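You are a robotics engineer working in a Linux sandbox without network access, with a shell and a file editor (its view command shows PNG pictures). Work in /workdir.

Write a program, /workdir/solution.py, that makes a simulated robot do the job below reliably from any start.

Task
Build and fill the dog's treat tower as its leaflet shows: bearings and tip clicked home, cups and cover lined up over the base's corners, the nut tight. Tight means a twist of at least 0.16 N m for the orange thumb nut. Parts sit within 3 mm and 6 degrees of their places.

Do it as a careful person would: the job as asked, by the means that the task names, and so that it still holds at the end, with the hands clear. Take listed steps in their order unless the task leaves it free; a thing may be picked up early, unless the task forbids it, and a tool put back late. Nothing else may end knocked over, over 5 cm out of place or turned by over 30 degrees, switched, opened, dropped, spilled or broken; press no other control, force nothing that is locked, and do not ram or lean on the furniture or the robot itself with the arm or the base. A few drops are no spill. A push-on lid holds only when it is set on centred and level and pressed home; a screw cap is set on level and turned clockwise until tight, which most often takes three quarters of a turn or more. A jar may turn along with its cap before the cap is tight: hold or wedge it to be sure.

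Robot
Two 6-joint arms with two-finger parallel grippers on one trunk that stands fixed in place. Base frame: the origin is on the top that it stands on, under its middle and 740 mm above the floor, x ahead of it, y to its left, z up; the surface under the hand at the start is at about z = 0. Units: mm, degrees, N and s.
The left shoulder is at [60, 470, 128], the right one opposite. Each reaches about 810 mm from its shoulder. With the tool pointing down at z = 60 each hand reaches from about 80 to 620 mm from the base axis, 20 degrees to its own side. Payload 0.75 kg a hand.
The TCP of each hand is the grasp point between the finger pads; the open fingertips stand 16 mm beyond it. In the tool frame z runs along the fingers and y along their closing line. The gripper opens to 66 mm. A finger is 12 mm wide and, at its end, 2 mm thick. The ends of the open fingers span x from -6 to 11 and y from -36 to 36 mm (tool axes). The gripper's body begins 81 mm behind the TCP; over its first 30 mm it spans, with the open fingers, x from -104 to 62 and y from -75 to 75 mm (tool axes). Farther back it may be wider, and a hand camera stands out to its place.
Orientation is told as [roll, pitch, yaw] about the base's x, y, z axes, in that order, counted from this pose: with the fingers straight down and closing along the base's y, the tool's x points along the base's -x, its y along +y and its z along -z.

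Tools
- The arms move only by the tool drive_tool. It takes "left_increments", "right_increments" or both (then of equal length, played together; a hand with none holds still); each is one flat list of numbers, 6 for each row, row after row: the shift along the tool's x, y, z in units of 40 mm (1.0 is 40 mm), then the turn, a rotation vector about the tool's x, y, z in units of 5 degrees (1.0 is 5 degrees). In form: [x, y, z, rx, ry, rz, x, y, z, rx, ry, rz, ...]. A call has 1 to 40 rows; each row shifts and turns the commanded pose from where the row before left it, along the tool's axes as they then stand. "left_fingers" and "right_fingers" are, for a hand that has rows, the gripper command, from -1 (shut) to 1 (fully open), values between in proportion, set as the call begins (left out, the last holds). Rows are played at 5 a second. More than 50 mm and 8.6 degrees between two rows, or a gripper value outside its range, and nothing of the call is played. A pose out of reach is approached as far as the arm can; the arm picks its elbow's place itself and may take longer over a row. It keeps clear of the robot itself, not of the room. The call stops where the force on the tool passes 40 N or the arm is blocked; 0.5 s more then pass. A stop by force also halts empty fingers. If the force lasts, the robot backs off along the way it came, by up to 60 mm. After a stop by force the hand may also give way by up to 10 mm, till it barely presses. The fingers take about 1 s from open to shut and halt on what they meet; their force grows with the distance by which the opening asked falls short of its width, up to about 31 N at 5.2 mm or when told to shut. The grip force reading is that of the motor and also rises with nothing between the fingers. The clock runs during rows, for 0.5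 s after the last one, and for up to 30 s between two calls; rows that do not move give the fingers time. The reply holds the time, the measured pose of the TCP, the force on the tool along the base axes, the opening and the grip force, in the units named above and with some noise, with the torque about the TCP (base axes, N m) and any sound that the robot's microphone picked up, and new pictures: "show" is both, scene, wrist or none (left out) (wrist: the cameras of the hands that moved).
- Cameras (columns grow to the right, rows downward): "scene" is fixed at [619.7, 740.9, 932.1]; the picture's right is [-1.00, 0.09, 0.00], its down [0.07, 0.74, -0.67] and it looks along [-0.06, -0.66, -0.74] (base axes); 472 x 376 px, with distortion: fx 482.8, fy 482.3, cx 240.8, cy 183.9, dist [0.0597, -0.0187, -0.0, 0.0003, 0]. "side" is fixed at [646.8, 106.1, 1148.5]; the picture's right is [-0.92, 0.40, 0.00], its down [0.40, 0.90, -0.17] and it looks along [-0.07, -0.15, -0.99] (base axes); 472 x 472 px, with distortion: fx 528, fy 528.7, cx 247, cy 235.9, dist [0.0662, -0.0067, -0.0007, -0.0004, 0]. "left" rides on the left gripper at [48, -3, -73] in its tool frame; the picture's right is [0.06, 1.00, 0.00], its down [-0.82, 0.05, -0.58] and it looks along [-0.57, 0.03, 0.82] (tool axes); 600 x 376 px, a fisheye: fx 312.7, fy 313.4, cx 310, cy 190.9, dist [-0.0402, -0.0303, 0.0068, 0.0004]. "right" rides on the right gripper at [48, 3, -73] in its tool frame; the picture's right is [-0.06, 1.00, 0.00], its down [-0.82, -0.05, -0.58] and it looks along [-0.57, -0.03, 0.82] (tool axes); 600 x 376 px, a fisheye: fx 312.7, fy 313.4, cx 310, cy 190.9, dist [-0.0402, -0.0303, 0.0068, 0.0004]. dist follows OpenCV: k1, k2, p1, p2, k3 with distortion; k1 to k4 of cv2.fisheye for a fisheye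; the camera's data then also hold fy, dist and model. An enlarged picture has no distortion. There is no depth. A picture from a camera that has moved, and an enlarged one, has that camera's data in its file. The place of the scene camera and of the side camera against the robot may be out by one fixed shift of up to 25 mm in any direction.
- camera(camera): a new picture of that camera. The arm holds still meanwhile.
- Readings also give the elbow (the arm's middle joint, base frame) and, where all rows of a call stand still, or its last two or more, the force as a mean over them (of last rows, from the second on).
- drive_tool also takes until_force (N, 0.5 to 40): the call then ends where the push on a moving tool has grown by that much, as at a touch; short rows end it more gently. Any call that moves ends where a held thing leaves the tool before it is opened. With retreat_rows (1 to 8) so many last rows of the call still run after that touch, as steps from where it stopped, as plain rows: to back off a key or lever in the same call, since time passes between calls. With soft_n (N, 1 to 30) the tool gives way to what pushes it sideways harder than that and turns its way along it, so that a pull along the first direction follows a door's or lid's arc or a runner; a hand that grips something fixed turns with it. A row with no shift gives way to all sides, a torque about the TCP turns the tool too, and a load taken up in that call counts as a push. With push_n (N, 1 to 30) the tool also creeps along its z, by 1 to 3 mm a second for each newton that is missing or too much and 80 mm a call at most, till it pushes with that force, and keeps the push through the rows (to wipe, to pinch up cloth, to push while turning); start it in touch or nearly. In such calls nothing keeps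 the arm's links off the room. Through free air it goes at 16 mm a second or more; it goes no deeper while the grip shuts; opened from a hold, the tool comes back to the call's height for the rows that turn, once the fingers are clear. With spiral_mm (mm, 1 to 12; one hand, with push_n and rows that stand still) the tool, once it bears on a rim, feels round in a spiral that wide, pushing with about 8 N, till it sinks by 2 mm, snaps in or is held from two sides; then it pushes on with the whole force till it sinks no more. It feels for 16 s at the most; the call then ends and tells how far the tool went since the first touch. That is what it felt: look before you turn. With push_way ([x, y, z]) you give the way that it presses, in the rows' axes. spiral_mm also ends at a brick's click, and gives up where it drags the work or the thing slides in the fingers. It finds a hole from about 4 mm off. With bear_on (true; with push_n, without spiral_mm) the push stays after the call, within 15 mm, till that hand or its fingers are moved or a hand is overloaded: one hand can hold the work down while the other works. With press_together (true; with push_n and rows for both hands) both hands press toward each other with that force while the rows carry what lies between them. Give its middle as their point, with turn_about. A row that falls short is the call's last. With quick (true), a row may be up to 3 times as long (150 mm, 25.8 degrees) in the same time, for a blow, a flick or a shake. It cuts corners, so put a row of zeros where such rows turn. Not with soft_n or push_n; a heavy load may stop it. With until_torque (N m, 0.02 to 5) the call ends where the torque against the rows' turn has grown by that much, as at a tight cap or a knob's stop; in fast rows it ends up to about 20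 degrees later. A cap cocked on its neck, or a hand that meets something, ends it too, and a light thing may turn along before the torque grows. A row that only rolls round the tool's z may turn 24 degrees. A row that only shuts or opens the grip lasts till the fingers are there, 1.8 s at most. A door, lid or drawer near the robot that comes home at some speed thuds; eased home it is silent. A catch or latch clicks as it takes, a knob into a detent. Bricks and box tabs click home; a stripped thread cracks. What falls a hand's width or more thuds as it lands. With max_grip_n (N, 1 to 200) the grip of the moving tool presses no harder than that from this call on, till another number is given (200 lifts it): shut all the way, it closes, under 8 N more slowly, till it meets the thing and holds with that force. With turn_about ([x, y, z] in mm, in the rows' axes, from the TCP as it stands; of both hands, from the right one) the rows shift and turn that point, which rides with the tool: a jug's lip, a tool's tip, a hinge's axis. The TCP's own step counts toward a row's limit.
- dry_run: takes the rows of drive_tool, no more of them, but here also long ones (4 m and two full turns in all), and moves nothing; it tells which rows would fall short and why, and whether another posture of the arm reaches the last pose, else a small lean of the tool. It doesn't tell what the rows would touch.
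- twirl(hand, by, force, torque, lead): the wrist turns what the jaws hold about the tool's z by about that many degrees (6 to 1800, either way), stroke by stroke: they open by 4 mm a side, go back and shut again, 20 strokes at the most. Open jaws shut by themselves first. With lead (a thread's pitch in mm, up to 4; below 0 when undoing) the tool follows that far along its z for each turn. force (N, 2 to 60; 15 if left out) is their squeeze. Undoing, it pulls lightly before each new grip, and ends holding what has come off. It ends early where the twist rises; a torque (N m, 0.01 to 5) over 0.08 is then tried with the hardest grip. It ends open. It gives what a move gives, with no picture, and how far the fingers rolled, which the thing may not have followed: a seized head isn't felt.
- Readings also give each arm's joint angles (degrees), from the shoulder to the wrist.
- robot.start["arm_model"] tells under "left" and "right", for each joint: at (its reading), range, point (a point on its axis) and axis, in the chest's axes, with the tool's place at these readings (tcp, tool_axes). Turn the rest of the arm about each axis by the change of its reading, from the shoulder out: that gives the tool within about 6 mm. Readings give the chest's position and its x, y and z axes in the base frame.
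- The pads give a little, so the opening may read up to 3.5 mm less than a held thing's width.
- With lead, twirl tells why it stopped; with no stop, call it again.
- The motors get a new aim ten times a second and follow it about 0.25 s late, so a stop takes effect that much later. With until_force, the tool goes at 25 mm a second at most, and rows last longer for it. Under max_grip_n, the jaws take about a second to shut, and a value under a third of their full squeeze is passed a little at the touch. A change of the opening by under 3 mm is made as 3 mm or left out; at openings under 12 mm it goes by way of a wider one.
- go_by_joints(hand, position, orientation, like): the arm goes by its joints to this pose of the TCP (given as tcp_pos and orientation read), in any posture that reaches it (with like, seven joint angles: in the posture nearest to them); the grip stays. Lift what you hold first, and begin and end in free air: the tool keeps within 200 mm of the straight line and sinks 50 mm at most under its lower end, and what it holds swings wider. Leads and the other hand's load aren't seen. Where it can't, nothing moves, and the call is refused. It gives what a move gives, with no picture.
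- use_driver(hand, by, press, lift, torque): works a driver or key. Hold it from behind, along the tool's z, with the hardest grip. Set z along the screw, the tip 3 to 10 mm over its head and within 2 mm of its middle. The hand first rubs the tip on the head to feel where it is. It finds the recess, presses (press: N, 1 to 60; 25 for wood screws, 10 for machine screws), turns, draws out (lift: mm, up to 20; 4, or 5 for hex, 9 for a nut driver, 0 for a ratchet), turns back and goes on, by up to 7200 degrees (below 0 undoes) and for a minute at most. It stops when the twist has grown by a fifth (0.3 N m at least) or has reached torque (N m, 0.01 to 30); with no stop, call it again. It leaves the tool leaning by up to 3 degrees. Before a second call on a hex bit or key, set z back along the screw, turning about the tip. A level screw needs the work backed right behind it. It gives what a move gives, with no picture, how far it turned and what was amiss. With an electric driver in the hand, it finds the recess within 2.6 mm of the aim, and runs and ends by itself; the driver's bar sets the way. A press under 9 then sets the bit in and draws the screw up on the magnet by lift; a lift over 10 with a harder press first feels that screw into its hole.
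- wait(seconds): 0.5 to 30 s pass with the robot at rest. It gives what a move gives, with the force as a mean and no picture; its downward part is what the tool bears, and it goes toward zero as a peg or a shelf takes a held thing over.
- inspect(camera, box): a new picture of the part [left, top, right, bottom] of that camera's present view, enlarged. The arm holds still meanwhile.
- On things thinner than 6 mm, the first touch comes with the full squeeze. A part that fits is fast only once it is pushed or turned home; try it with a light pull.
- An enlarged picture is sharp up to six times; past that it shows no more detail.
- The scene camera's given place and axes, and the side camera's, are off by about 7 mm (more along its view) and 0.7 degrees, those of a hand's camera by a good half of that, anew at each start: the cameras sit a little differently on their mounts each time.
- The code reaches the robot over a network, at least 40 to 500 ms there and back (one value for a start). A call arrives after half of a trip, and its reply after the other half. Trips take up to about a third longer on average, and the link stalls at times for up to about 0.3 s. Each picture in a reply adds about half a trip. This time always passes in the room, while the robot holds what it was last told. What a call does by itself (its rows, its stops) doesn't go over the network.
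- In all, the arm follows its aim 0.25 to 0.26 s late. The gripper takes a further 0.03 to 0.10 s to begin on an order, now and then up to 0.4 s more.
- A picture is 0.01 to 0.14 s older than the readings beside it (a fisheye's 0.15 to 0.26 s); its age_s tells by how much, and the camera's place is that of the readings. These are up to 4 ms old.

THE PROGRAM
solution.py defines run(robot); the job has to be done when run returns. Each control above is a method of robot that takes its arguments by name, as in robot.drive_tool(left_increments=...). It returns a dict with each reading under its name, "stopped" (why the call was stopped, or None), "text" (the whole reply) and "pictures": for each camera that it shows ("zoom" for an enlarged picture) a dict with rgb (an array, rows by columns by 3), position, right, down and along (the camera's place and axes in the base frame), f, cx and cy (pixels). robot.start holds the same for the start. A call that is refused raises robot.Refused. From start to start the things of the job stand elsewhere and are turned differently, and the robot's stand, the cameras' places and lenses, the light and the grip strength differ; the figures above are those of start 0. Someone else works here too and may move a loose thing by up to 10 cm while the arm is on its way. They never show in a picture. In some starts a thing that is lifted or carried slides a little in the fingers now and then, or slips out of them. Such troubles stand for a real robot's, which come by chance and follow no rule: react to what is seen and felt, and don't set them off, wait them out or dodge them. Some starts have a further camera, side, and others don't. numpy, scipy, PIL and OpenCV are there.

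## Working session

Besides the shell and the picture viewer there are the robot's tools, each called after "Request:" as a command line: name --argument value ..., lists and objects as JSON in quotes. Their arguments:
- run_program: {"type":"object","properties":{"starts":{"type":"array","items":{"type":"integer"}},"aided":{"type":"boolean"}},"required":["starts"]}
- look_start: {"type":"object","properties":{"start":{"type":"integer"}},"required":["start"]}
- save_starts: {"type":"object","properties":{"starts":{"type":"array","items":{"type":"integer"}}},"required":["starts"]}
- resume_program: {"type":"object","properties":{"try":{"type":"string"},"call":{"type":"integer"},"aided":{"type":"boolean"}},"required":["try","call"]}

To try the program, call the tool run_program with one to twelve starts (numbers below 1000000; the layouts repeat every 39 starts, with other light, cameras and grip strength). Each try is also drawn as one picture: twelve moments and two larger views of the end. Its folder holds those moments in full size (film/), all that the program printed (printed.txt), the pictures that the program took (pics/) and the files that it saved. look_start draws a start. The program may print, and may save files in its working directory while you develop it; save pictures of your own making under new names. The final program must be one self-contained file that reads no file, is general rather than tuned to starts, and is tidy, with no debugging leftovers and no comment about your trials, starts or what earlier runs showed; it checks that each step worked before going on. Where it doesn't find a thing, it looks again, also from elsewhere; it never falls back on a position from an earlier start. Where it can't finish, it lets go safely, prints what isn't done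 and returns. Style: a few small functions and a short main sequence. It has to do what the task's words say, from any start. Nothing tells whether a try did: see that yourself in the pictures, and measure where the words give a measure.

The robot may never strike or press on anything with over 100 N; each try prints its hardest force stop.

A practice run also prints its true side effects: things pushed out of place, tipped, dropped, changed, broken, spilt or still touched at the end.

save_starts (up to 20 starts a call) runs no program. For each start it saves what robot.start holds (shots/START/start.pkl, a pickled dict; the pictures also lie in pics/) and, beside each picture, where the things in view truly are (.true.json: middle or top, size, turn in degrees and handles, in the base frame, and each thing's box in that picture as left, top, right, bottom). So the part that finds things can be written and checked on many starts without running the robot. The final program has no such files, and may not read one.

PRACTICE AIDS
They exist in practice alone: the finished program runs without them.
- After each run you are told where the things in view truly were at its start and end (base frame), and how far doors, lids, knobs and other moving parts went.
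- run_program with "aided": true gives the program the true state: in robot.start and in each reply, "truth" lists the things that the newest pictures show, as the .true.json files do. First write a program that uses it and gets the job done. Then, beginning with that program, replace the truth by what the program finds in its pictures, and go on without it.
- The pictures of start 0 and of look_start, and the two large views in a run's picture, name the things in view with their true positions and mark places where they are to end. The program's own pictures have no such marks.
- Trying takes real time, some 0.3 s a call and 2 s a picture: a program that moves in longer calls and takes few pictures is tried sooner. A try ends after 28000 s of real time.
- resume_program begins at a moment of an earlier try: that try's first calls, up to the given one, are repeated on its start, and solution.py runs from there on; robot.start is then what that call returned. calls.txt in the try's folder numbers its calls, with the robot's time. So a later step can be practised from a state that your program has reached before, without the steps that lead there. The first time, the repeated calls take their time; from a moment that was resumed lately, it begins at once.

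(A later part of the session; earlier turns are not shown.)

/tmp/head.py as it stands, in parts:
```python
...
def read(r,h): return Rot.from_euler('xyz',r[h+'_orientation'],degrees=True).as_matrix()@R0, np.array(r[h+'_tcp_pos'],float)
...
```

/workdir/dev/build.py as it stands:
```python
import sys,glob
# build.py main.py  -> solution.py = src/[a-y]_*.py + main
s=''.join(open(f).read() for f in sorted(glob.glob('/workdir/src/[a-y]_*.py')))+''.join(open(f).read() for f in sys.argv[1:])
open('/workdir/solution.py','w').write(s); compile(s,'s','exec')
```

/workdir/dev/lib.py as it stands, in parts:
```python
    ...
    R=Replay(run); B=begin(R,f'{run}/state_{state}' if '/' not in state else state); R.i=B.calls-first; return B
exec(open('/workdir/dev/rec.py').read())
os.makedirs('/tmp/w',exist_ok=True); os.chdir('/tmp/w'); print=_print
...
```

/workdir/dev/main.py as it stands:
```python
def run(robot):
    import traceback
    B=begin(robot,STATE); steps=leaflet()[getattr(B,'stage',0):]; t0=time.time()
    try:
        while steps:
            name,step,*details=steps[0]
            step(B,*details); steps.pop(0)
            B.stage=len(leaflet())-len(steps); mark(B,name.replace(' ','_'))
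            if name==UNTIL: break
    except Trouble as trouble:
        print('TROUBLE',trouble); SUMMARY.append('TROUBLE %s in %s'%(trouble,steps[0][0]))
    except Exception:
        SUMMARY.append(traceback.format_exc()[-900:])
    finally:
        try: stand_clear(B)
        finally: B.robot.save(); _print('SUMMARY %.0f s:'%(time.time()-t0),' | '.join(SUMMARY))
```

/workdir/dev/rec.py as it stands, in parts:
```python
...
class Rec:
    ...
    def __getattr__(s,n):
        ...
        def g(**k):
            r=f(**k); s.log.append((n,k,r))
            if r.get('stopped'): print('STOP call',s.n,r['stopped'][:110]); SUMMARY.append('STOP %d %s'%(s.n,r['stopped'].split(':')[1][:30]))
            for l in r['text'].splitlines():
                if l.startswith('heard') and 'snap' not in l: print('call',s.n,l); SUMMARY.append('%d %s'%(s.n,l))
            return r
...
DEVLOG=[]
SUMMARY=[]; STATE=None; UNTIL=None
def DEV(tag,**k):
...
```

View /workdir/runs/034_start1/film.png

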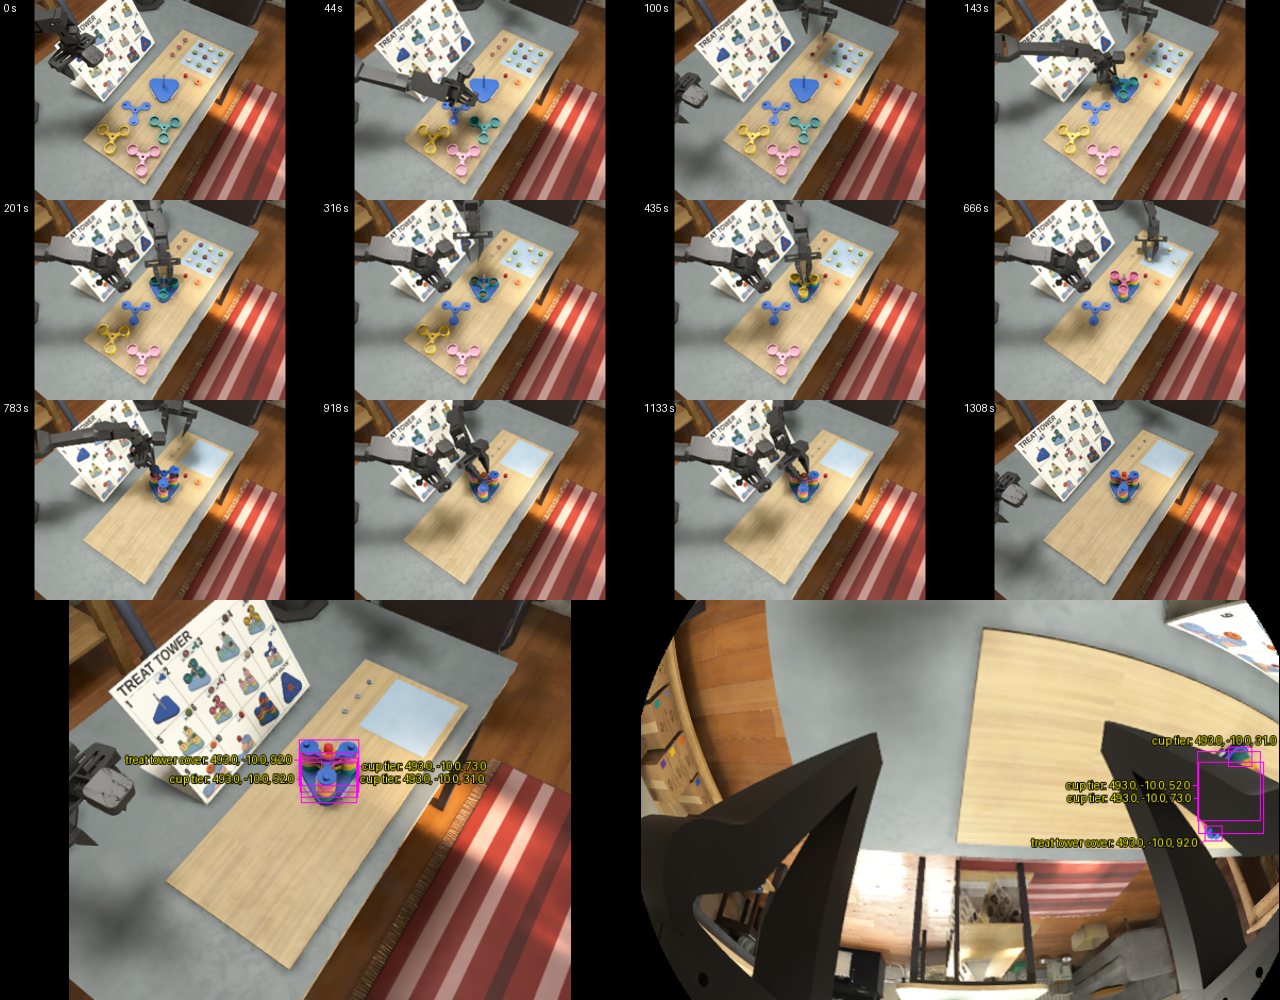

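```bash
cd /workdir; python3 - <<'EOF'
def sub(path,a,b):
    s=open(path).read(); assert s.count(a)==1,(path,a,s.count(a)); open(path,'w').write(s.replace(a,b))
sub('dev/rec.py',"            r=f(**k); s.log.append((n,k,r))\n","            t=time.time(); r=f(**k); WALL[n]=WALL.get(n,0)+time.time()-t; s.log.append((n,k,r))\n")
sub('dev/rec.py',"SUMMARY=[];","SUMMARY=[]; WALL={};")
sub('dev/main.py',"""'SUMMARY %.0f s:'%(time.time()-t0),""","""'SUMMARY from %s, %.0f s'%(time.strftime('%H:%M:%S',time.gmtime(t0)),time.time()-t0),{k:round(v) for k,v in WALL.items()},'cpu %.0f:'%time.process_time(),""")
sub('dev/main.py',"            if name==UNTIL: break\n","""            if name.startswith('finding'): SUMMARY.append('%d parts, worst %.2f'%(len(B.loose),min(p.score for p in B.loose)))
            if name==UNTIL: break
""")
EOF
echo "UNTIL='finding the parts'" > /tmp/u.py; python3 dev/build.py dev/rec.py dev/main.py /tmp/u.py
```

```text
(no output)
```

Request:
run_program --starts '[5,24,20,30,37,22]'

```text
start 5: the program ran to its end; ended at 106 s after 51 calls; force stops 0; side effects: none; picture: runs/035_start5/film.png
truly, at the start (base frame, mm): cup tier middle [601.0, -170.0, 19.0], turned 90.0 degrees; liver treat middle [625.0, 195.0, 17.0], turned 90.0 degrees; liver treat middle [570.0, 255.0, 17.0], turned 140.0 degrees; liver treat middle [515.0, 315.0, 17.0], turned -170.0 degrees; cup tier middle [455.0, -315.0, 19.0], turned 90.0 degrees; spinach treat middle [570.0, 195.0, 17.0], turned 115.0 degrees; spinach treat middle [515.0, 255.0, 17.0], turned 165.0 degrees; spinach treat middle [625.0, 315.0, 17.0], turned -145.0 degrees; cup tier middle [601.0, -315.0, 19.0], turned 90.0 degrees; oat treat middle [515.0, 195.0, 17.0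], turned 140.0 degrees; oat treat middle [625.0, 255.0, 17.0], turned -170.0 degrees; oat treat middle [570.0, 315.0, 17.0], turned -120.0 degrees; treat tower cover middle [455.0, -170.0, 17.0], turned 90.0 degrees; skate bearing middle [430.0, 180.0, 19.0], turned 90.0 degrees; skate bearing middle [430.0, 240.0, 19.0], turned 90.0 degrees; skate bearing middle [430.0, 300.0, 19.0], turned 90.0 degrees
truly, at the end (base frame, mm): cup tier middle [601.0, -170.0, 19.0], turned 90.0 degrees; liver treat middle [625.0, 195.0, 17.0], turned 90.0 degrees; liver treat middle [570.0, 255.0, 17.0], turned 140.0 degrees; liver treat middle [515.0, 315.0, 17.0], turned -170.0 degrees; cup tier middle [455.0, -315.0, 19.0], turned 90.0 degrees; spinach treat middle [570.0, 195.0, 17.0], turned 115.0 degrees; spinach treat middle [515.0, 255.0, 17.0], turned 165.0 degrees; spinach treat middle [625.0, 315.0, 17.0], turned -145.0 degrees; cup tier middle [601.0, -315.0, 19.0], turned 90.0 degrees; oat treat middle [515.0, 195.0, 17.0], turned 140.0 degrees; oat treat middle [625.0, 255.0, 17.0], turned -170.0 degrees; oat treat middle [570.0, 315.0, 17.0], turned -120.0 degrees; treat tower cover middle [455.0, -170.0, 17.0], turned 90.0 degrees; skate bearing middle [430.0, 180.0, 19.0], turned 90.0 degrees; skate bearing middle [430.0, 240.0, 19.0], turned 90.0 degrees; skate bearing middle [430.0, 300.0, 19.0], turned 90.0 degrees
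SUMMARY from 23:38:58, 101 s {'go_by_joints': 1, 'drive_tool': 62, 'camera': 18, 'inspect': 6} cpu 14: 18 parts, worst 0.29

start 24: the program ran to its end; ended at 103 s after 51 calls; force stops 0; side effects: none; picture: runs/035_start24/film.png
truly, at the start (base frame, mm): cup tier middle [601.0, -170.0, 19.0], turned 90.0 degrees; liver treat middle [625.0, 195.0, 17.0], turned 90.0 degrees; liver treat middle [570.0, 255.0, 17.0], turned 140.0 degrees; liver treat middle [515.0, 315.0, 17.0], turned -170.0 degrees; cup tier middle [455.0, -315.0, 19.0], turned 90.0 degrees; spinach treat middle [570.0, 195.0, 17.0], turned 115.0 degrees; spinach treat middle [515.0, 255.0, 17.0], turned 165.0 degrees; spinach treat middle [625.0, 315.0, 17.0], turned -145.0 degrees; cup tier middle [601.0, -315.0, 19.0], turned 90.0 degrees; oat treat middle [515.0, 195.0, 17.0], turned 140.0 degrees; oat treat middle [625.0, 255.0, 17.0], turned -170.0 degrees; oat treat middle [570.0, 315.0, 17.0], turned -120.0 degrees; treat tower cover middle [455.0, -170.0, 17.0], turned 90.0 degrees; skate bearing middle [430.0, 180.0, 19.0], turned 90.0 degrees; skate bearing middle [430.0, 240.0, 19.0], turned 90.0 degrees; skate bearing middle [430.0, 300.0, 19.0], turned 90.0 degrees
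truly, at the end (base frame, mm): cup tier middle [601.0, -170.0, 19.0], turned 90.0 degrees; liver treat middle [625.0, 195.0, 17.0], turned 90.0 degrees; liver treat middle [570.0, 255.0, 17.0], turned 140.0 degrees; liver treat middle [515.0, 315.0, 17.0], turned -170.0 degrees; cup tier middle [455.0, -315.0, 19.0], turned 90.0 degrees; spinach treat middle [570.0, 195.0, 17.0], turned 115.0 degrees; spinach treat middle [515.0, 255.0, 17.0], turned 165.0 degrees; spinach treat middle [625.0, 315.0, 17.0], turned -145.0 degrees; cup tier middle [601.0, -315.0, 19.0], turned 90.0 degrees; oat treat middle [515.0, 195.0, 17.0], turned 140.0 degrees; oat treat middle [625.0, 255.0, 17.0], turned -170.0 degrees; oat treat middle [570.0, 315.0, 17.0], turned -120.0 degrees; treat tower cover middle [455.0, -170.0, 17.0], turned 90.0 degrees; skate bearing middle [430.0, 180.0, 19.0], turned 90.0 degrees; skate bearing middle [430.0, 240.0, 19.0], turned 90.0 degrees; skate bearing middle [430.0, 300.0, 19.0], turned 90.0 degrees
SUMMARY from 23:38:58, 99 s {'go_by_joints': 1, 'drive_tool': 60, 'camera': 18, 'inspect': 6} cpu 14: 18 parts, worst 0.27

start 20: the program ran to its end; ended at 100 s after 51 calls; force stops 0; side effects: none; picture: runs/035_start20/film.png
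truly, at the start (base frame, mm): cup tier middle [601.0, -170.0, 19.0], turned 90.0 degrees; liver treat middle [625.0, 195.0, 17.0], turned 90.0 degrees; liver treat middle [570.0, 255.0, 17.0], turned 140.0 degrees; liver treat middle [515.0, 315.0, 17.0], turned -170.0 degrees; cup tier middle [455.0, -315.0, 19.0], turned 90.0 degrees; spinach treat middle [570.0, 195.0, 17.0], turned 115.0 degrees; spinach treat middle [515.0, 255.0, 17.0], turned 165.0 degrees; spinach treat middle [625.0, 315.0, 17.0], turned -145.0 degrees; cup tier middle [601.0, -315.0, 19.0], turned 90.0 degrees; oat treat middle [515.0, 195.0, 17.0], turned 140.0 degrees; oat treat middle [625.0, 255.0, 17.0], turned -170.0 degrees; oat treat middle [570.0, 315.0, 17.0], turned -120.0 degrees; treat tower cover middle [455.0, -170.0, 17.0], turned 90.0 degrees; skate bearing middle [430.0, 180.0, 19.0], turned 90.0 degrees; skate bearing middle [430.0, 240.0, 19.0], turned 90.0 degrees; skate bearing middle [430.0, 300.0, 19.0], turned 90.0 degrees
truly, at the end (base frame, mm): cup tier middle [601.0, -170.0, 19.0], turned 90.0 degrees; liver treat middle [625.0, 195.0, 17.0], turned 90.0 degrees; liver treat middle [570.0, 255.0, 17.0], turned 140.0 degrees; liver treat middle [515.0, 315.0, 17.0], turned -170.0 degrees; cup tier middle [455.0, -315.0, 19.0], turned 90.0 degrees; spinach treat middle [570.0, 195.0, 17.0], turned 115.0 degrees; spinach treat middle [515.0, 255.0, 17.0], turned 165.0 degrees; spinach treat middle [625.0, 315.0, 17.0], turned -145.0 degrees; cup tier middle [601.0, -315.0, 19.0], turned 90.0 degrees; oat treat middle [515.0, 195.0, 17.0], turned 140.0 degrees; oat treat middle [625.0, 255.0, 17.0], turned -170.0 degrees; oat treat middle [570.0, 315.0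, 17.0], turned -120.0 degrees; treat tower cover middle [455.0, -170.0, 17.0], turned 90.0 degrees; skate bearing middle [430.0, 180.0, 19.0], turned 90.0 degrees; skate bearing middle [430.0, 240.0, 19.0], turned 90.0 degrees; skate bearing middle [430.0, 300.0, 19.0], turned 90.0 degrees
SUMMARY from 23:38:44, 100 s {'go_by_joints': 1, 'drive_tool': 60, 'camera': 17, 'inspect': 6} cpu 14: 18 parts, worst 0.37

start 30: the program ran to its end; ended at 105 s after 51 calls; force stops 0; side effects: none; picture: runs/035_start30/film.png
truly, at the start (base frame, mm): cup tier middle [601.0, -170.0, 19.0], turned 90.0 degrees; liver treat middle [625.0, 195.0, 17.0], turned 90.0 degrees; liver treat middle [570.0, 255.0, 17.0], turned 140.0 degrees; liver treat middle [515.0, 315.0, 17.0], turned -170.0 degrees; cup tier middle [455.0, -315.0, 19.0], turned 90.0 degrees; spinach treat middle [570.0, 195.0, 17.0], turned 115.0 degrees; spinach treat middle [515.0, 255.0, 17.0], turned 165.0 degrees; spinach treat middle [625.0, 315.0, 17.0], turned -145.0 degrees; cup tier middle [601.0, -315.0, 19.0], turned 90.0 degrees; oat treat middle [515.0, 195.0, 17.0], turned 140.0 degrees; oat treat middle [625.0, 255.0, 17.0], turned -170.0 degrees; oat treat middle [570.0, 315.0, 17.0], turned -120.0 degrees; treat tower cover middle [455.0, -170.0, 17.0], turned 90.0 degrees; skate bearing middle [430.0, 180.0, 19.0], turned 90.0 degrees; skate bearing middle [430.0, 240.0, 19.0], turned 90.0 degrees; skate bearing middle [430.0, 300.0, 19.0], turned 90.0 degrees
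truly, at the end (base frame, mm): cup tier middle [601.0, -170.0, 19.0], turned 90.0 degrees; liver treat middle [625.0, 195.0, 17.0], turned 90.0 degrees; liver treat middle [570.0, 255.0, 17.0], turned 140.0 degrees; liver treat middle [515.0, 315.0, 17.0], turned -170.0 degrees; cup tier middle [455.0, -315.0, 19.0], turned 90.0 degrees; spinach treat middle [570.0, 195.0, 17.0], turned 115.0 degrees; spinach treat middle [515.0, 255.0, 17.0], turned 165.0 degrees; spinach treat middle [625.0, 315.0, 17.0], turned -145.0 degrees; cup tier middle [601.0, -315.0, 19.0], turned 90.0 degrees; oat treat middle [515.0, 195.0, 17.0], turned 140.0 degrees; oat treat middle [625.0, 255.0, 17.0], turned -170.0 degrees; oat treat middle [570.0, 315.0, 17.0], turned -120.0 degrees; treat tower cover middle [455.0, -170.0, 17.0], turned 90.0 degrees; skate bearing middle [430.0, 180.0, 19.0], turned 90.0 degrees; skate bearing middle [430.0, 240.0, 19.0], turned 90.0 degrees; skate bearing middle [430.0, 300.0, 19.0], turned 90.0 degrees
SUMMARY from 23:38:44, 101 s {'go_by_joints': 1, 'drive_tool': 62, 'camera': 18, 'inspect': 6} cpu 13: 18 parts, worst 0.26

start 37: the program ran to its end; ended at 98 s after 51 calls; force stops 0; side effects: none; picture: runs/035_start37/film.png
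truly, at the start (base frame, mm): cup tier middle [601.0, -170.0, 19.0], turned 90.0 degrees; liver treat middle [625.0, 195.0, 17.0], turned 90.0 degrees; liver treat middle [570.0, 255.0, 17.0], turned 140.0 degrees; liver treat middle [515.0, 315.0, 17.0], turned -170.0 degrees; cup tier middle [455.0, -315.0, 19.0], turned 90.0 degrees; spinach treat middle [570.0, 195.0, 17.0], turned 115.0 degrees; spinach treat middle [515.0, 255.0, 17.0], turned 165.0 degrees; spinach treat middle [625.0, 315.0, 17.0], turned -145.0 degrees; cup tier middle [601.0, -315.0, 19.0], turned 90.0 degrees; oat treat middle [515.0, 195.0, 17.0], turned 140.0 degrees; oat treat middle [625.0, 255.0, 17.0], turned -170.0 degrees; oat treat middle [570.0, 315.0, 17.0], turned -120.0 degrees; treat tower cover middle [455.0, -170.0, 17.0], turned 90.0 degrees; skate bearing middle [430.0, 180.0, 19.0], turned 90.0 degrees; skate bearing middle [430.0, 240.0, 19.0], turned 90.0 degrees; skate bearing middle [430.0, 300.0, 19.0], turned 90.0 degrees
truly, at the end (base frame, mm): cup tier middle [601.0, -170.0, 19.0], turned 90.0 degrees; liver treat middle [625.0, 195.0, 17.0], turned 90.0 degrees; liver treat middle [570.0, 255.0, 17.0], turned 140.0 degrees; liver treat middle [515.0, 315.0, 17.0], turned -170.0 degrees; cup tier middle [455.0, -315.0, 19.0], turned 90.0 degrees; spinach treat middle [570.0, 195.0, 17.0], turned 115.0 degrees; spinach treat middle [515.0, 255.0, 17.0], turned 165.0 degrees; spinach treat middle [625.0, 315.0, 17.0], turned -145.0 degrees; cup tier middle [601.0, -315.0, 19.0], turned 90.0 degrees; oat treat middle [515.0, 195.0, 17.0], turned 140.0 degrees; oat treat middle [625.0, 255.0, 17.0], turned -170.0 degrees; oat treat middle [570.0, 315.0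, 17.0], turned -120.0 degrees; treat tower cover middle [455.0, -170.0, 17.0], turned 90.0 degrees; skate bearing middle [430.0, 180.0, 19.0], turned 90.0 degrees; skate bearing middle [430.0, 240.0, 19.0], turned 90.0 degrees; skate bearing middle [430.0, 300.0, 19.0], turned 90.0 degrees
SUMMARY from 23:38:44, 97 s {'go_by_joints': 1, 'drive_tool': 59, 'camera': 17, 'inspect': 5} cpu 13: 18 parts, worst 0.40

start 22: the program ran to its end; ended at 113 s after 51 calls; force stops 0; side effects: none; picture: runs/035_start22/film.png
truly, at the start (base frame, mm): cup tier middle [551.0, -220.0, 19.0], turned 90.0 degrees; liver treat middle [575.0, 145.0, 17.0], turned 90.0 degrees; liver treat middle [520.0, 205.0, 17.0], turned 140.0 degrees; liver treat middle [465.0, 265.0, 17.0], turned -170.0 degrees; cup tier middle [405.0, -365.0, 19.0], turned 90.0 degrees; spinach treat middle [520.0, 145.0, 17.0], turned 115.0 degrees; spinach treat middle [465.0, 205.0, 17.0], turned 165.0 degrees; spinach treat middle [575.0, 265.0, 17.0], turned -145.0 degrees; cup tier middle [551.0, -365.0, 19.0], turned 90.0 degrees; oat treat middle [465.0, 145.0, 17.0], turned 140.0 degrees; oat treat middle [575.0, 205.0, 17.0], turned -170.0 degrees; oat treat middle [520.0, 265.0, 17.0], turned -120.0 degrees; treat tower cover middle [405.0, -220.0, 17.0], turned 90.0 degrees; skate bearing middle [380.0, 130.0, 19.0], turned 90.0 degrees; skate bearing middle [380.0, 190.0, 19.0], turned 90.0 degrees; skate bearing middle [380.0, 250.0, 19.0], turned 90.0 degrees
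truly, at the end (base frame, mm): cup tier middle [551.0, -220.0, 19.0], turned 90.0 degrees; liver treat middle [575.0, 145.0, 17.0], turned 90.0 degrees; liver treat middle [520.0, 205.0, 17.0], turned 140.0 degrees; liver treat middle [465.0, 265.0, 17.0], turned -170.0 degrees; cup tier middle [405.0, -365.0, 19.0], turned 90.0 degrees; spinach treat middle [520.0, 145.0, 17.0], turned 115.0 degrees; spinach treat middle [465.0, 205.0, 17.0], turned 165.0 degrees; spinach treat middle [575.0, 265.0, 17.0], turned -145.0 degrees; cup tier middle [551.0, -365.0, 19.0], turned 90.0 degrees; oat treat middle [465.0, 145.0, 17.0], turned 140.0 degrees; oat treat middle [575.0, 205.0, 17.0], turned -170.0 degrees; oat treat middle [520.0, 265.0, 17.0], turned -120.0 degrees; treat tower cover middle [405.0, -220.0, 17.0], turned 90.0 degrees; skate bearing middle [380.0, 130.0, 19.0], turned 90.0 degrees; skate bearing middle [380.0, 190.0, 19.0], turned 90.0 degrees; skate bearing middle [380.0, 250.0, 19.0], turned 90.0 degrees
SUMMARY from 23:38:45, 105 s {'go_by_joints': 1, 'drive_tool': 64, 'camera': 19, 'inspect': 7} cpu 13: 18 parts, worst 0.34
```

```bash
cd /workdir && python3 dev/build.py dev/rec.py dev/main.py && wc -l src/*.py solution.py && cat src/a_geo.py src/b_see.py
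```

```text
    74 src/a_geo.py
   245 src/b_see.py
   103 src/c_parts.py
   221 src/d_arm.py
   108 src/e_bench.py
   422 src/f_work.py
  1271 solution.py
  2444 total
from contextlib import suppress

import cv2
import numpy as np
from scipy.optimize import least_squares
from scipy.spatial.transform import Rotation

UP = np.array([0.0, 0.0, 1.0])


class Trouble(Exception):
    """A step that can't be finished."""


class Slipped(Exception):
    """The fingers have lost what they held."""


# ---------------------------------------------------------------- frames

def frame(place=(0, 0, 0), axes=None):
    T = np.eye(4)
    T[:3, 3] = place
    if axes is not None:
        T[:3, :3] = axes
    return T


def turn(order, *degrees):
    return Rotation.from_euler(order, degrees if len(degrees) > 1 else degrees[0], degrees=True).as_matrix()


def squared(axes):
    """The nearest true rotation to three rounded axes."""
    u, _, v = np.linalg.svd(np.array(axes, float).T)
    return u @ v


def apply(T, points):
    return np.asarray(points, float) @ T[:3, :3].T + T[:3, 3]


def nudged(T, step):
    """T shifted by step[:3] and turned about its own origin by the rotation vector step[3:]."""
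    return frame(T[:3, 3] + step[:3], cv2.Rodrigues(np.array(step[3:], float))[0] @ T[:3, :3])


def lifted(T, height):
    return frame(T[:3, 3] + height * UP, T[:3, :3])


def backed(T, distance):
    return T @ frame((0, 0, -distance))


def gap(A, B):
    """The step that nudges A onto B."""
    return np.r_[B[:3, 3] - A[:3, 3], Rotation.from_matrix(B[:3, :3] @ A[:3, :3].T).as_rotvec()]


def yaw_of(T):
    return np.degrees(np.arctan2(T[1, 0] - T[0, 1], T[0, 0] + T[1, 1]))


def tilt_of(T):
    return np.degrees(np.arccos(min(1.0, T[2, 2])))


def wrapped(angle, period=360):
    return (angle + period / 2) % period - period / 2


inv = np.linalg.inv
norm = np.linalg.norm


# ---------------------------------------------------------------- pictures

FIXED = (0, 0, 0, 0, 0, 0)


class Pose:
    """An estimated frame with the doubt (mm and degrees, about the base's axes) that a fit may spend on it.

    sway tells how it moves with the 30 errors of the two arms, for a pose that rides on one."""

    def __init__(self, T, doubt=FIXED, sway=np.zeros((6, 30))):
        self.T, self.doubt, self.sway = T, doubt, sway


def camera_frame(picture):
    return frame(picture["position"], squared([picture["right"], picture["down"], picture["along"]]))


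class View:
    """A picture with the pose of its camera."""

    def __init__(self, picture, pose):
        self.picture, self.pose = picture, pose
        self.focal = np.array([picture["f"], picture.get("fy", picture["f"])])
        self.centre = np.array([picture["cx"], picture["cy"]])
        self.model, self.dist = picture.get("model"), picture.get("dist")
        self.rgb = cv2.GaussianBlur(picture["rgb"].astype(np.float32), (0, 0), 0.8)
        self.size = np.array(self.rgb.shape[1::-1])
        self.maps = {}

    @property
    def T(self):
        return self.pose.T

    def project(self, points):
        d = apply(inv(self.T), points)
        if self.model == "fisheye":
            r = np.maximum(norm(d[..., :2], axis=-1, keepdims=True), 1e-9)
            angle = np.minimum(np.arctan2(r, d[..., 2:]), 1.35)
            flat = d[..., :2] / r * angle * np.polyval([*self.dist[::-1], 1], angle ** 2)
        else:
            flat = d[..., :2] / np.maximum(d[..., 2:], 1.0)
            if self.model:
                flat = flat * np.polyval([self.dist[1], self.dist[0], 1], np.minimum((flat ** 2).sum(-1), 1))[..., None]
        return flat * self.focal + self.centre

    def scale(self, point):
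        """Pixels to the millimetre at a point."""
        return self.focal[0] / norm(point - self.T[:3, 3])

    def holds(self, pixels, margin=2):
        return ((pixels >= margin) & (pixels < self.size - 1 - margin)).all(-1)

    def likeness(self, colour):
        """How much each pixel looks like a colour, 0 to 1."""
        if colour not in self.maps:
            self.maps[colour] = likeness(self.rgb, colour)
        return self.maps[colour]


# hue and its leeway (degrees), then the saturation and the brightness as (none, full, full, none)
COLOURS = {
    "teal": (168, 28, (0.10, 0.22, 1, 2), (0, 0.05, 1, 2)),
    "yellow": (46, 12, (0.50, 0.66, 1, 2), (0.05, 0.15, 1, 2)),
    "pink": (344, 16, (0.12, 0.28, 0.8, 0.95), (0.05, 0.15, 1, 2)),
    "blue": (220, 22, (0.20, 0.36, 1, 2), (0.03, 0.1, 1, 2)),
    "red": (1, 11, (0.30, 0.48, 1, 2), (0.05, 0.15, 1, 2)),
    "orange": (22, 10, (0.25, 0.45, 1, 2), (0.15, 0.3, 1, 2)),
    "liver": (19, 11, (0.22, 0.36, 0.85, 1), (0, 0.04, 0.7, 0.9)),
    "spinach": (80, 22, (0.20, 0.36, 1, 2), (0, 0.05, 1, 2)),
    "oat": (44, 18, (0.08, 0.18, 0.5, 0.65), (0.1, 0.25, 1, 2)),
    "finger": (0, 400, (-1, 0, 0.45, 0.6), (-1, 0, 0.25, 0.4)),
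}


def likeness(rgb, colour):
    hue, leeway, saturation, brightness = COLOURS[colour]
    h, s, v = cv2.split(cv2.cvtColor(rgb / np.float32(255), cv2.COLOR_RGB2HSV))
    alike = np.clip(2.5 - 2 * np.abs(wrapped(h - hue)) / leeway, 0, 1)
    return (alike * np.interp(s, saturation, (0, 1, 1, 0)) * np.interp(v, brightness, (0, 1, 1, 0))).astype(np.float32)


def sample(image, pixels):
    pixels = pixels.astype(np.float32)
    return cv2.remap(image, pixels[..., 0], pixels[..., 1], cv2.INTER_LINEAR, borderMode=cv2.BORDER_REPLICATE)


# ---------------------------------------------------------------- shapes

def ring(radius, z, centre=(0, 0)):
    angles = np.linspace(0, 2 * np.pi, 48, endpoint=False)
    return np.c_[centre[0] + radius * np.cos(angles), centre[1] + radius * np.sin(angles), np.full(48, z)]


def drum(radius, low, high, bevel=0.0, centre=(0, 0)):
    levels = ((radius - bevel, low), (radius, low + bevel), (radius, high - bevel), (radius - bevel, high))
    return np.vstack([ring(r, z, centre) for r, z in levels])


def block(xs, ys, zs):
    return np.array([(x, y, z) for x in xs for y in ys for z in zs], float)


def thrice(*point_sets):
    return [points @ turn("z", angle).T for points in point_sets for angle in (0, 120, 240)]


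class Shape:
    """Convex solids of one colour, and creases: rings with +1 where it is lighter inside, -1 where outside."""

    def __init__(self, colour, solids, creases=(), hidden=None):
        self.colour, self.solids, self.creases, self.hidden = colour, solids, creases, hidden
        points = np.vstack(solids)
        self.middle = np.array([0, 0, (points[:, 2].min() + points[:, 2].max()) / 2])
        self.radius = norm(points - self.middle, axis=1).max()


def silhouette(view, shape, T, size=None, origin=0):
    mask = np.zeros((view.size if size is None else size)[::-1], np.uint8)
    for solid in shape.solids:
        pixels = np.clip(view.project(apply(T, solid)) - origin, -5000, 5000)
        cv2.fillConvexPoly(mask, cv2.convexHull(np.round(pixels * 16).astype(np.int32)), 1, shift=4)
    return mask


def edge_points(view, shape, T):
    """Points of the shape's edges as this view should show them: places, picture normals, kinds (0: outline)."""
    spacing = max(4.0, shape.radius * view.scale(apply(T, shape.middle)) / 25)
    mask = silhouette(view, shape, T)
    loops = [(solid, 0) for solid in shape.solids] + list(shape.creases)
    places, normals, kinds = [np.zeros((0, 3))], [np.zeros((0, 2))], [np.zeros(0)]
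    for points, kind in loops:
        pixels = view.project(apply(T, points))
        order = cv2.convexHull(pixels.astype(np.float32), returnPoints=False).ravel()
        order = np.r_[order, order[0]]
        sides = np.diff(pixels[order], axis=0)
        run = np.r_[0, np.cumsum(norm(sides, axis=1))]
        stations = np.arange(spacing / 2, min(run[-1], 4000), spacing)
        side = sides[np.searchsorted(run, stations) - 1]
        place = np.stack([np.interp(stations, run, points[order, axis]) for axis in range(3)], -1)
        normal = side[:, ::-1] * (1, -1) / norm(side, axis=1, keepdims=True)
        beyond = view.project(apply(T, place)) + 3 * normal
        keep = view.holds(beyond, 6)
        if shape.hidden:
            keep &= ~shape.hidden(place)
        if kind == 0:
            column, row = np.round(beyond[keep]).astype(int).T
            keep[keep] = mask[row, column] == 0
        places.append(place[keep])
        normals.append(normal[keep])
        kinds.append(np.full(keep.sum(), kind))
    return np.vstack(places), np.vstack(normals), np.concatenate(kinds)


def seek_edges(view, colour, pixels, normals, kinds, reach):
    """For each edge point the offset (pixels) to the likeliest edge within reach, and its strength, 0 to 1."""
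    stride = max(1.0, reach / 12)
    offsets = np.arange(-np.ceil(reach / stride) - 3, np.ceil(reach / stride) + 4) * stride
    spots = pixels[:, None] + offsets[:, None] * normals[:, None]
    along = 1.5 * normals[:, None, ::-1] * (1, -1)
    rgb = sum(sample(view.rgb, spots + k * along) for k in (-1, 0, 1)) / 3
    own, finger = sample(view.likeness(colour), spots), sample(view.likeness("finger"), spots)
    change = (rgb[:, 4:-2] - rgb[:, 2:-4]) / (rgb[:, 3:-3].mean(-1, keepdims=True) + 60)
    inner, outer = own[:, :-6], own[:, 6:]
    contrast = np.clip(1.5 * (inner - outer) + 0.15 * inner, 0, 1)
    outline = norm(change, axis=-1) * contrast * (1 - 0.9 * finger[:, 6:])
    crease = np.maximum(-kinds[:, None] * change.mean(-1), 0) * np.minimum(inner, outer)
    score = np.where(kinds[:, None] == 0, outline, crease) * view.holds(spots[:, 3:-3])
    offsets, rows = offsets[3:-3], np.arange(len(pixels))
    best = np.argmax(score * np.exp(-(offsets / reach) ** 2), axis=1)
    inside = np.clip(best, 1, len(offsets) - 2)
    steep = np.where(kinds[:, None] == 0, norm(change, axis=-1), score)
    before, peak, after = (steep[rows, inside + k] for k in (-1, 0, 1))
    fraction = np.clip(0.5 * (after - before) / np.maximum(2 * peak - before - after, 1e-6), -1, 1)
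    return offsets[best] + fraction * stride, np.clip(score[rows, best] / 0.06, 0, 1) * (best == inside)


def fit(sights, reaches=(4, 2.5, 1.5, 1, 0.7, 0.7)):
    """Moves all doubtful poses until the shapes' edges lie on the pictures' edges, sought within each reach (mm).

    A sight is (view, shape, pose). Returns for each the share of its edge points that found an edge."""
    poses = list({id(p): p for view, _, pose in sights for p in (view.pose, pose)}.values())
    starts = [pose.T for pose in poses]
    doubts = np.concatenate([np.r_[pose.doubt[:3], np.radians(pose.doubt[3:])] for pose in poses])
    doubts = np.c_[np.diag(doubts), np.vstack([pose.sway for pose in poses])]
    x = np.zeros(doubts.shape[1])
    for reach in reaches:
        terms = [edge_terms(sight, poses, reach) for sight in sights]
        miss, slopes, leeway, strength, trust = (np.concatenate(column) for column in zip(*terms))
        slopes, step = slopes @ doubts, 0 * x
        for _ in range(8):
            weight = trust * strength / (1 + ((miss + slopes @ step) / leeway) ** 2) ** 2
            step = -np.linalg.solve(slopes.T * weight @ slopes + np.eye(len(x)), slopes.T * weight @ miss + x)
        x += step
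        for pose, start, change in zip(poses, starts, (doubts @ x).reshape(-1, 6)):
            pose.T = nudged(start, change)
    found = np.split(strength * (np.abs(miss + slopes @ step) < 1.5 * leeway), np.cumsum([len(t[0]) for t in terms])[:-1])
    return [float(share.sum() / max(len(share), 8)) for share in found]


def edge_terms(sight, poses, reach):
    """For each edge point of a sight: its miss in pixels, how the poses change that, and how far to believe it."""
    view, shape, pose = sight
    points, normals, kinds = edge_points(view, shape, pose.T)
    points, scale = apply(pose.T, points), view.scale(apply(pose.T, shape.middle))
    pixels, span = view.project(points), max(2.5, reach * scale)
    offsets, strength = seek_edges(view, shape.colour, pixels, normals, kinds, span) if len(points) else (kinds, kinds)
    gradient = ((view.project(points + 0.1 * np.eye(3)[:, None]) - pixels) * normals).sum(-1).T / 0.1
    slopes = np.zeros((len(points), len(poses), 6))
    for moved, sign in ((pose, 1), (view.pose, -1)):
        slopes[:, poses.index(moved)] += sign * np.c_[gradient, np.cross(points - moved.T[:3, 3], gradient)]
    trust = min(1, 40 / max(1, strength.sum())) / (0.5 + 0.15 * scale) ** 2
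    return -offsets, slopes.reshape(-1, 6 * len(poses)), np.full(len(points), span / 3), strength, np.full(len(points), trust)


def likeliest(views, shape, frames):
    """That one of the frames at which the shape takes in the most of its colour, and little else but fingers."""
    scores = np.zeros(len(frames))
    for view in views:
        own = view.likeness(shape.colour)
        worth = (own - 0.3 * (1 - own) * (1 - view.likeness("finger"))) / view.scale(frames[0][:3, 3]) ** 2
        scores += [worth[silhouette(view, shape, T) > 0].sum() for T in frames]
    return frames[np.argmax(scores)]


def match(view, shape, T, reach):
    """Slides the shape's silhouette over its colour by up to reach mm. Returns the score and the shifted frame."""
    middle = apply(T, shape.middle)
    scale = view.scale(middle)
    corners = view.project(apply(T, np.vstack(shape.solids)))
    rim, slide = int(min(4 * scale, 20)) + 2, int(reach * scale) + 1
    low, high = corners.min(0).astype(int) - rim, corners.max(0).astype(int) + rim
    if (high - low > 3 * view.size).any():
        return 0.0, T
    inside = silhouette(view, shape, T, high - low, low)
    around = cv2.dilate(inside, cv2.getStructuringElement(cv2.MORPH_ELLIPSE, (2 * rim - 1,) * 2)) - inside
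    pattern = (inside / max(1, inside.sum()) - around / max(1, around.sum())).astype(np.float32)
    window = cv2.warpAffine(view.likeness(shape.colour), np.c_[np.eye(2), slide - low], tuple(map(int, high - low + 2 * slide)))
    _, score, _, best = cv2.minMaxLoc(cv2.matchTemplate(window, pattern, cv2.TM_CCORR))
    sight = middle - view.T[:3, 3]
    across = np.linalg.svd(sight[None])[2][1:]
    slopes = view.project(middle + across) - view.project(middle)
    return score, frame(T[:3, 3] + np.linalg.solve(slopes.T, np.array(best) - slide) @ across, T[:3, :3])
```

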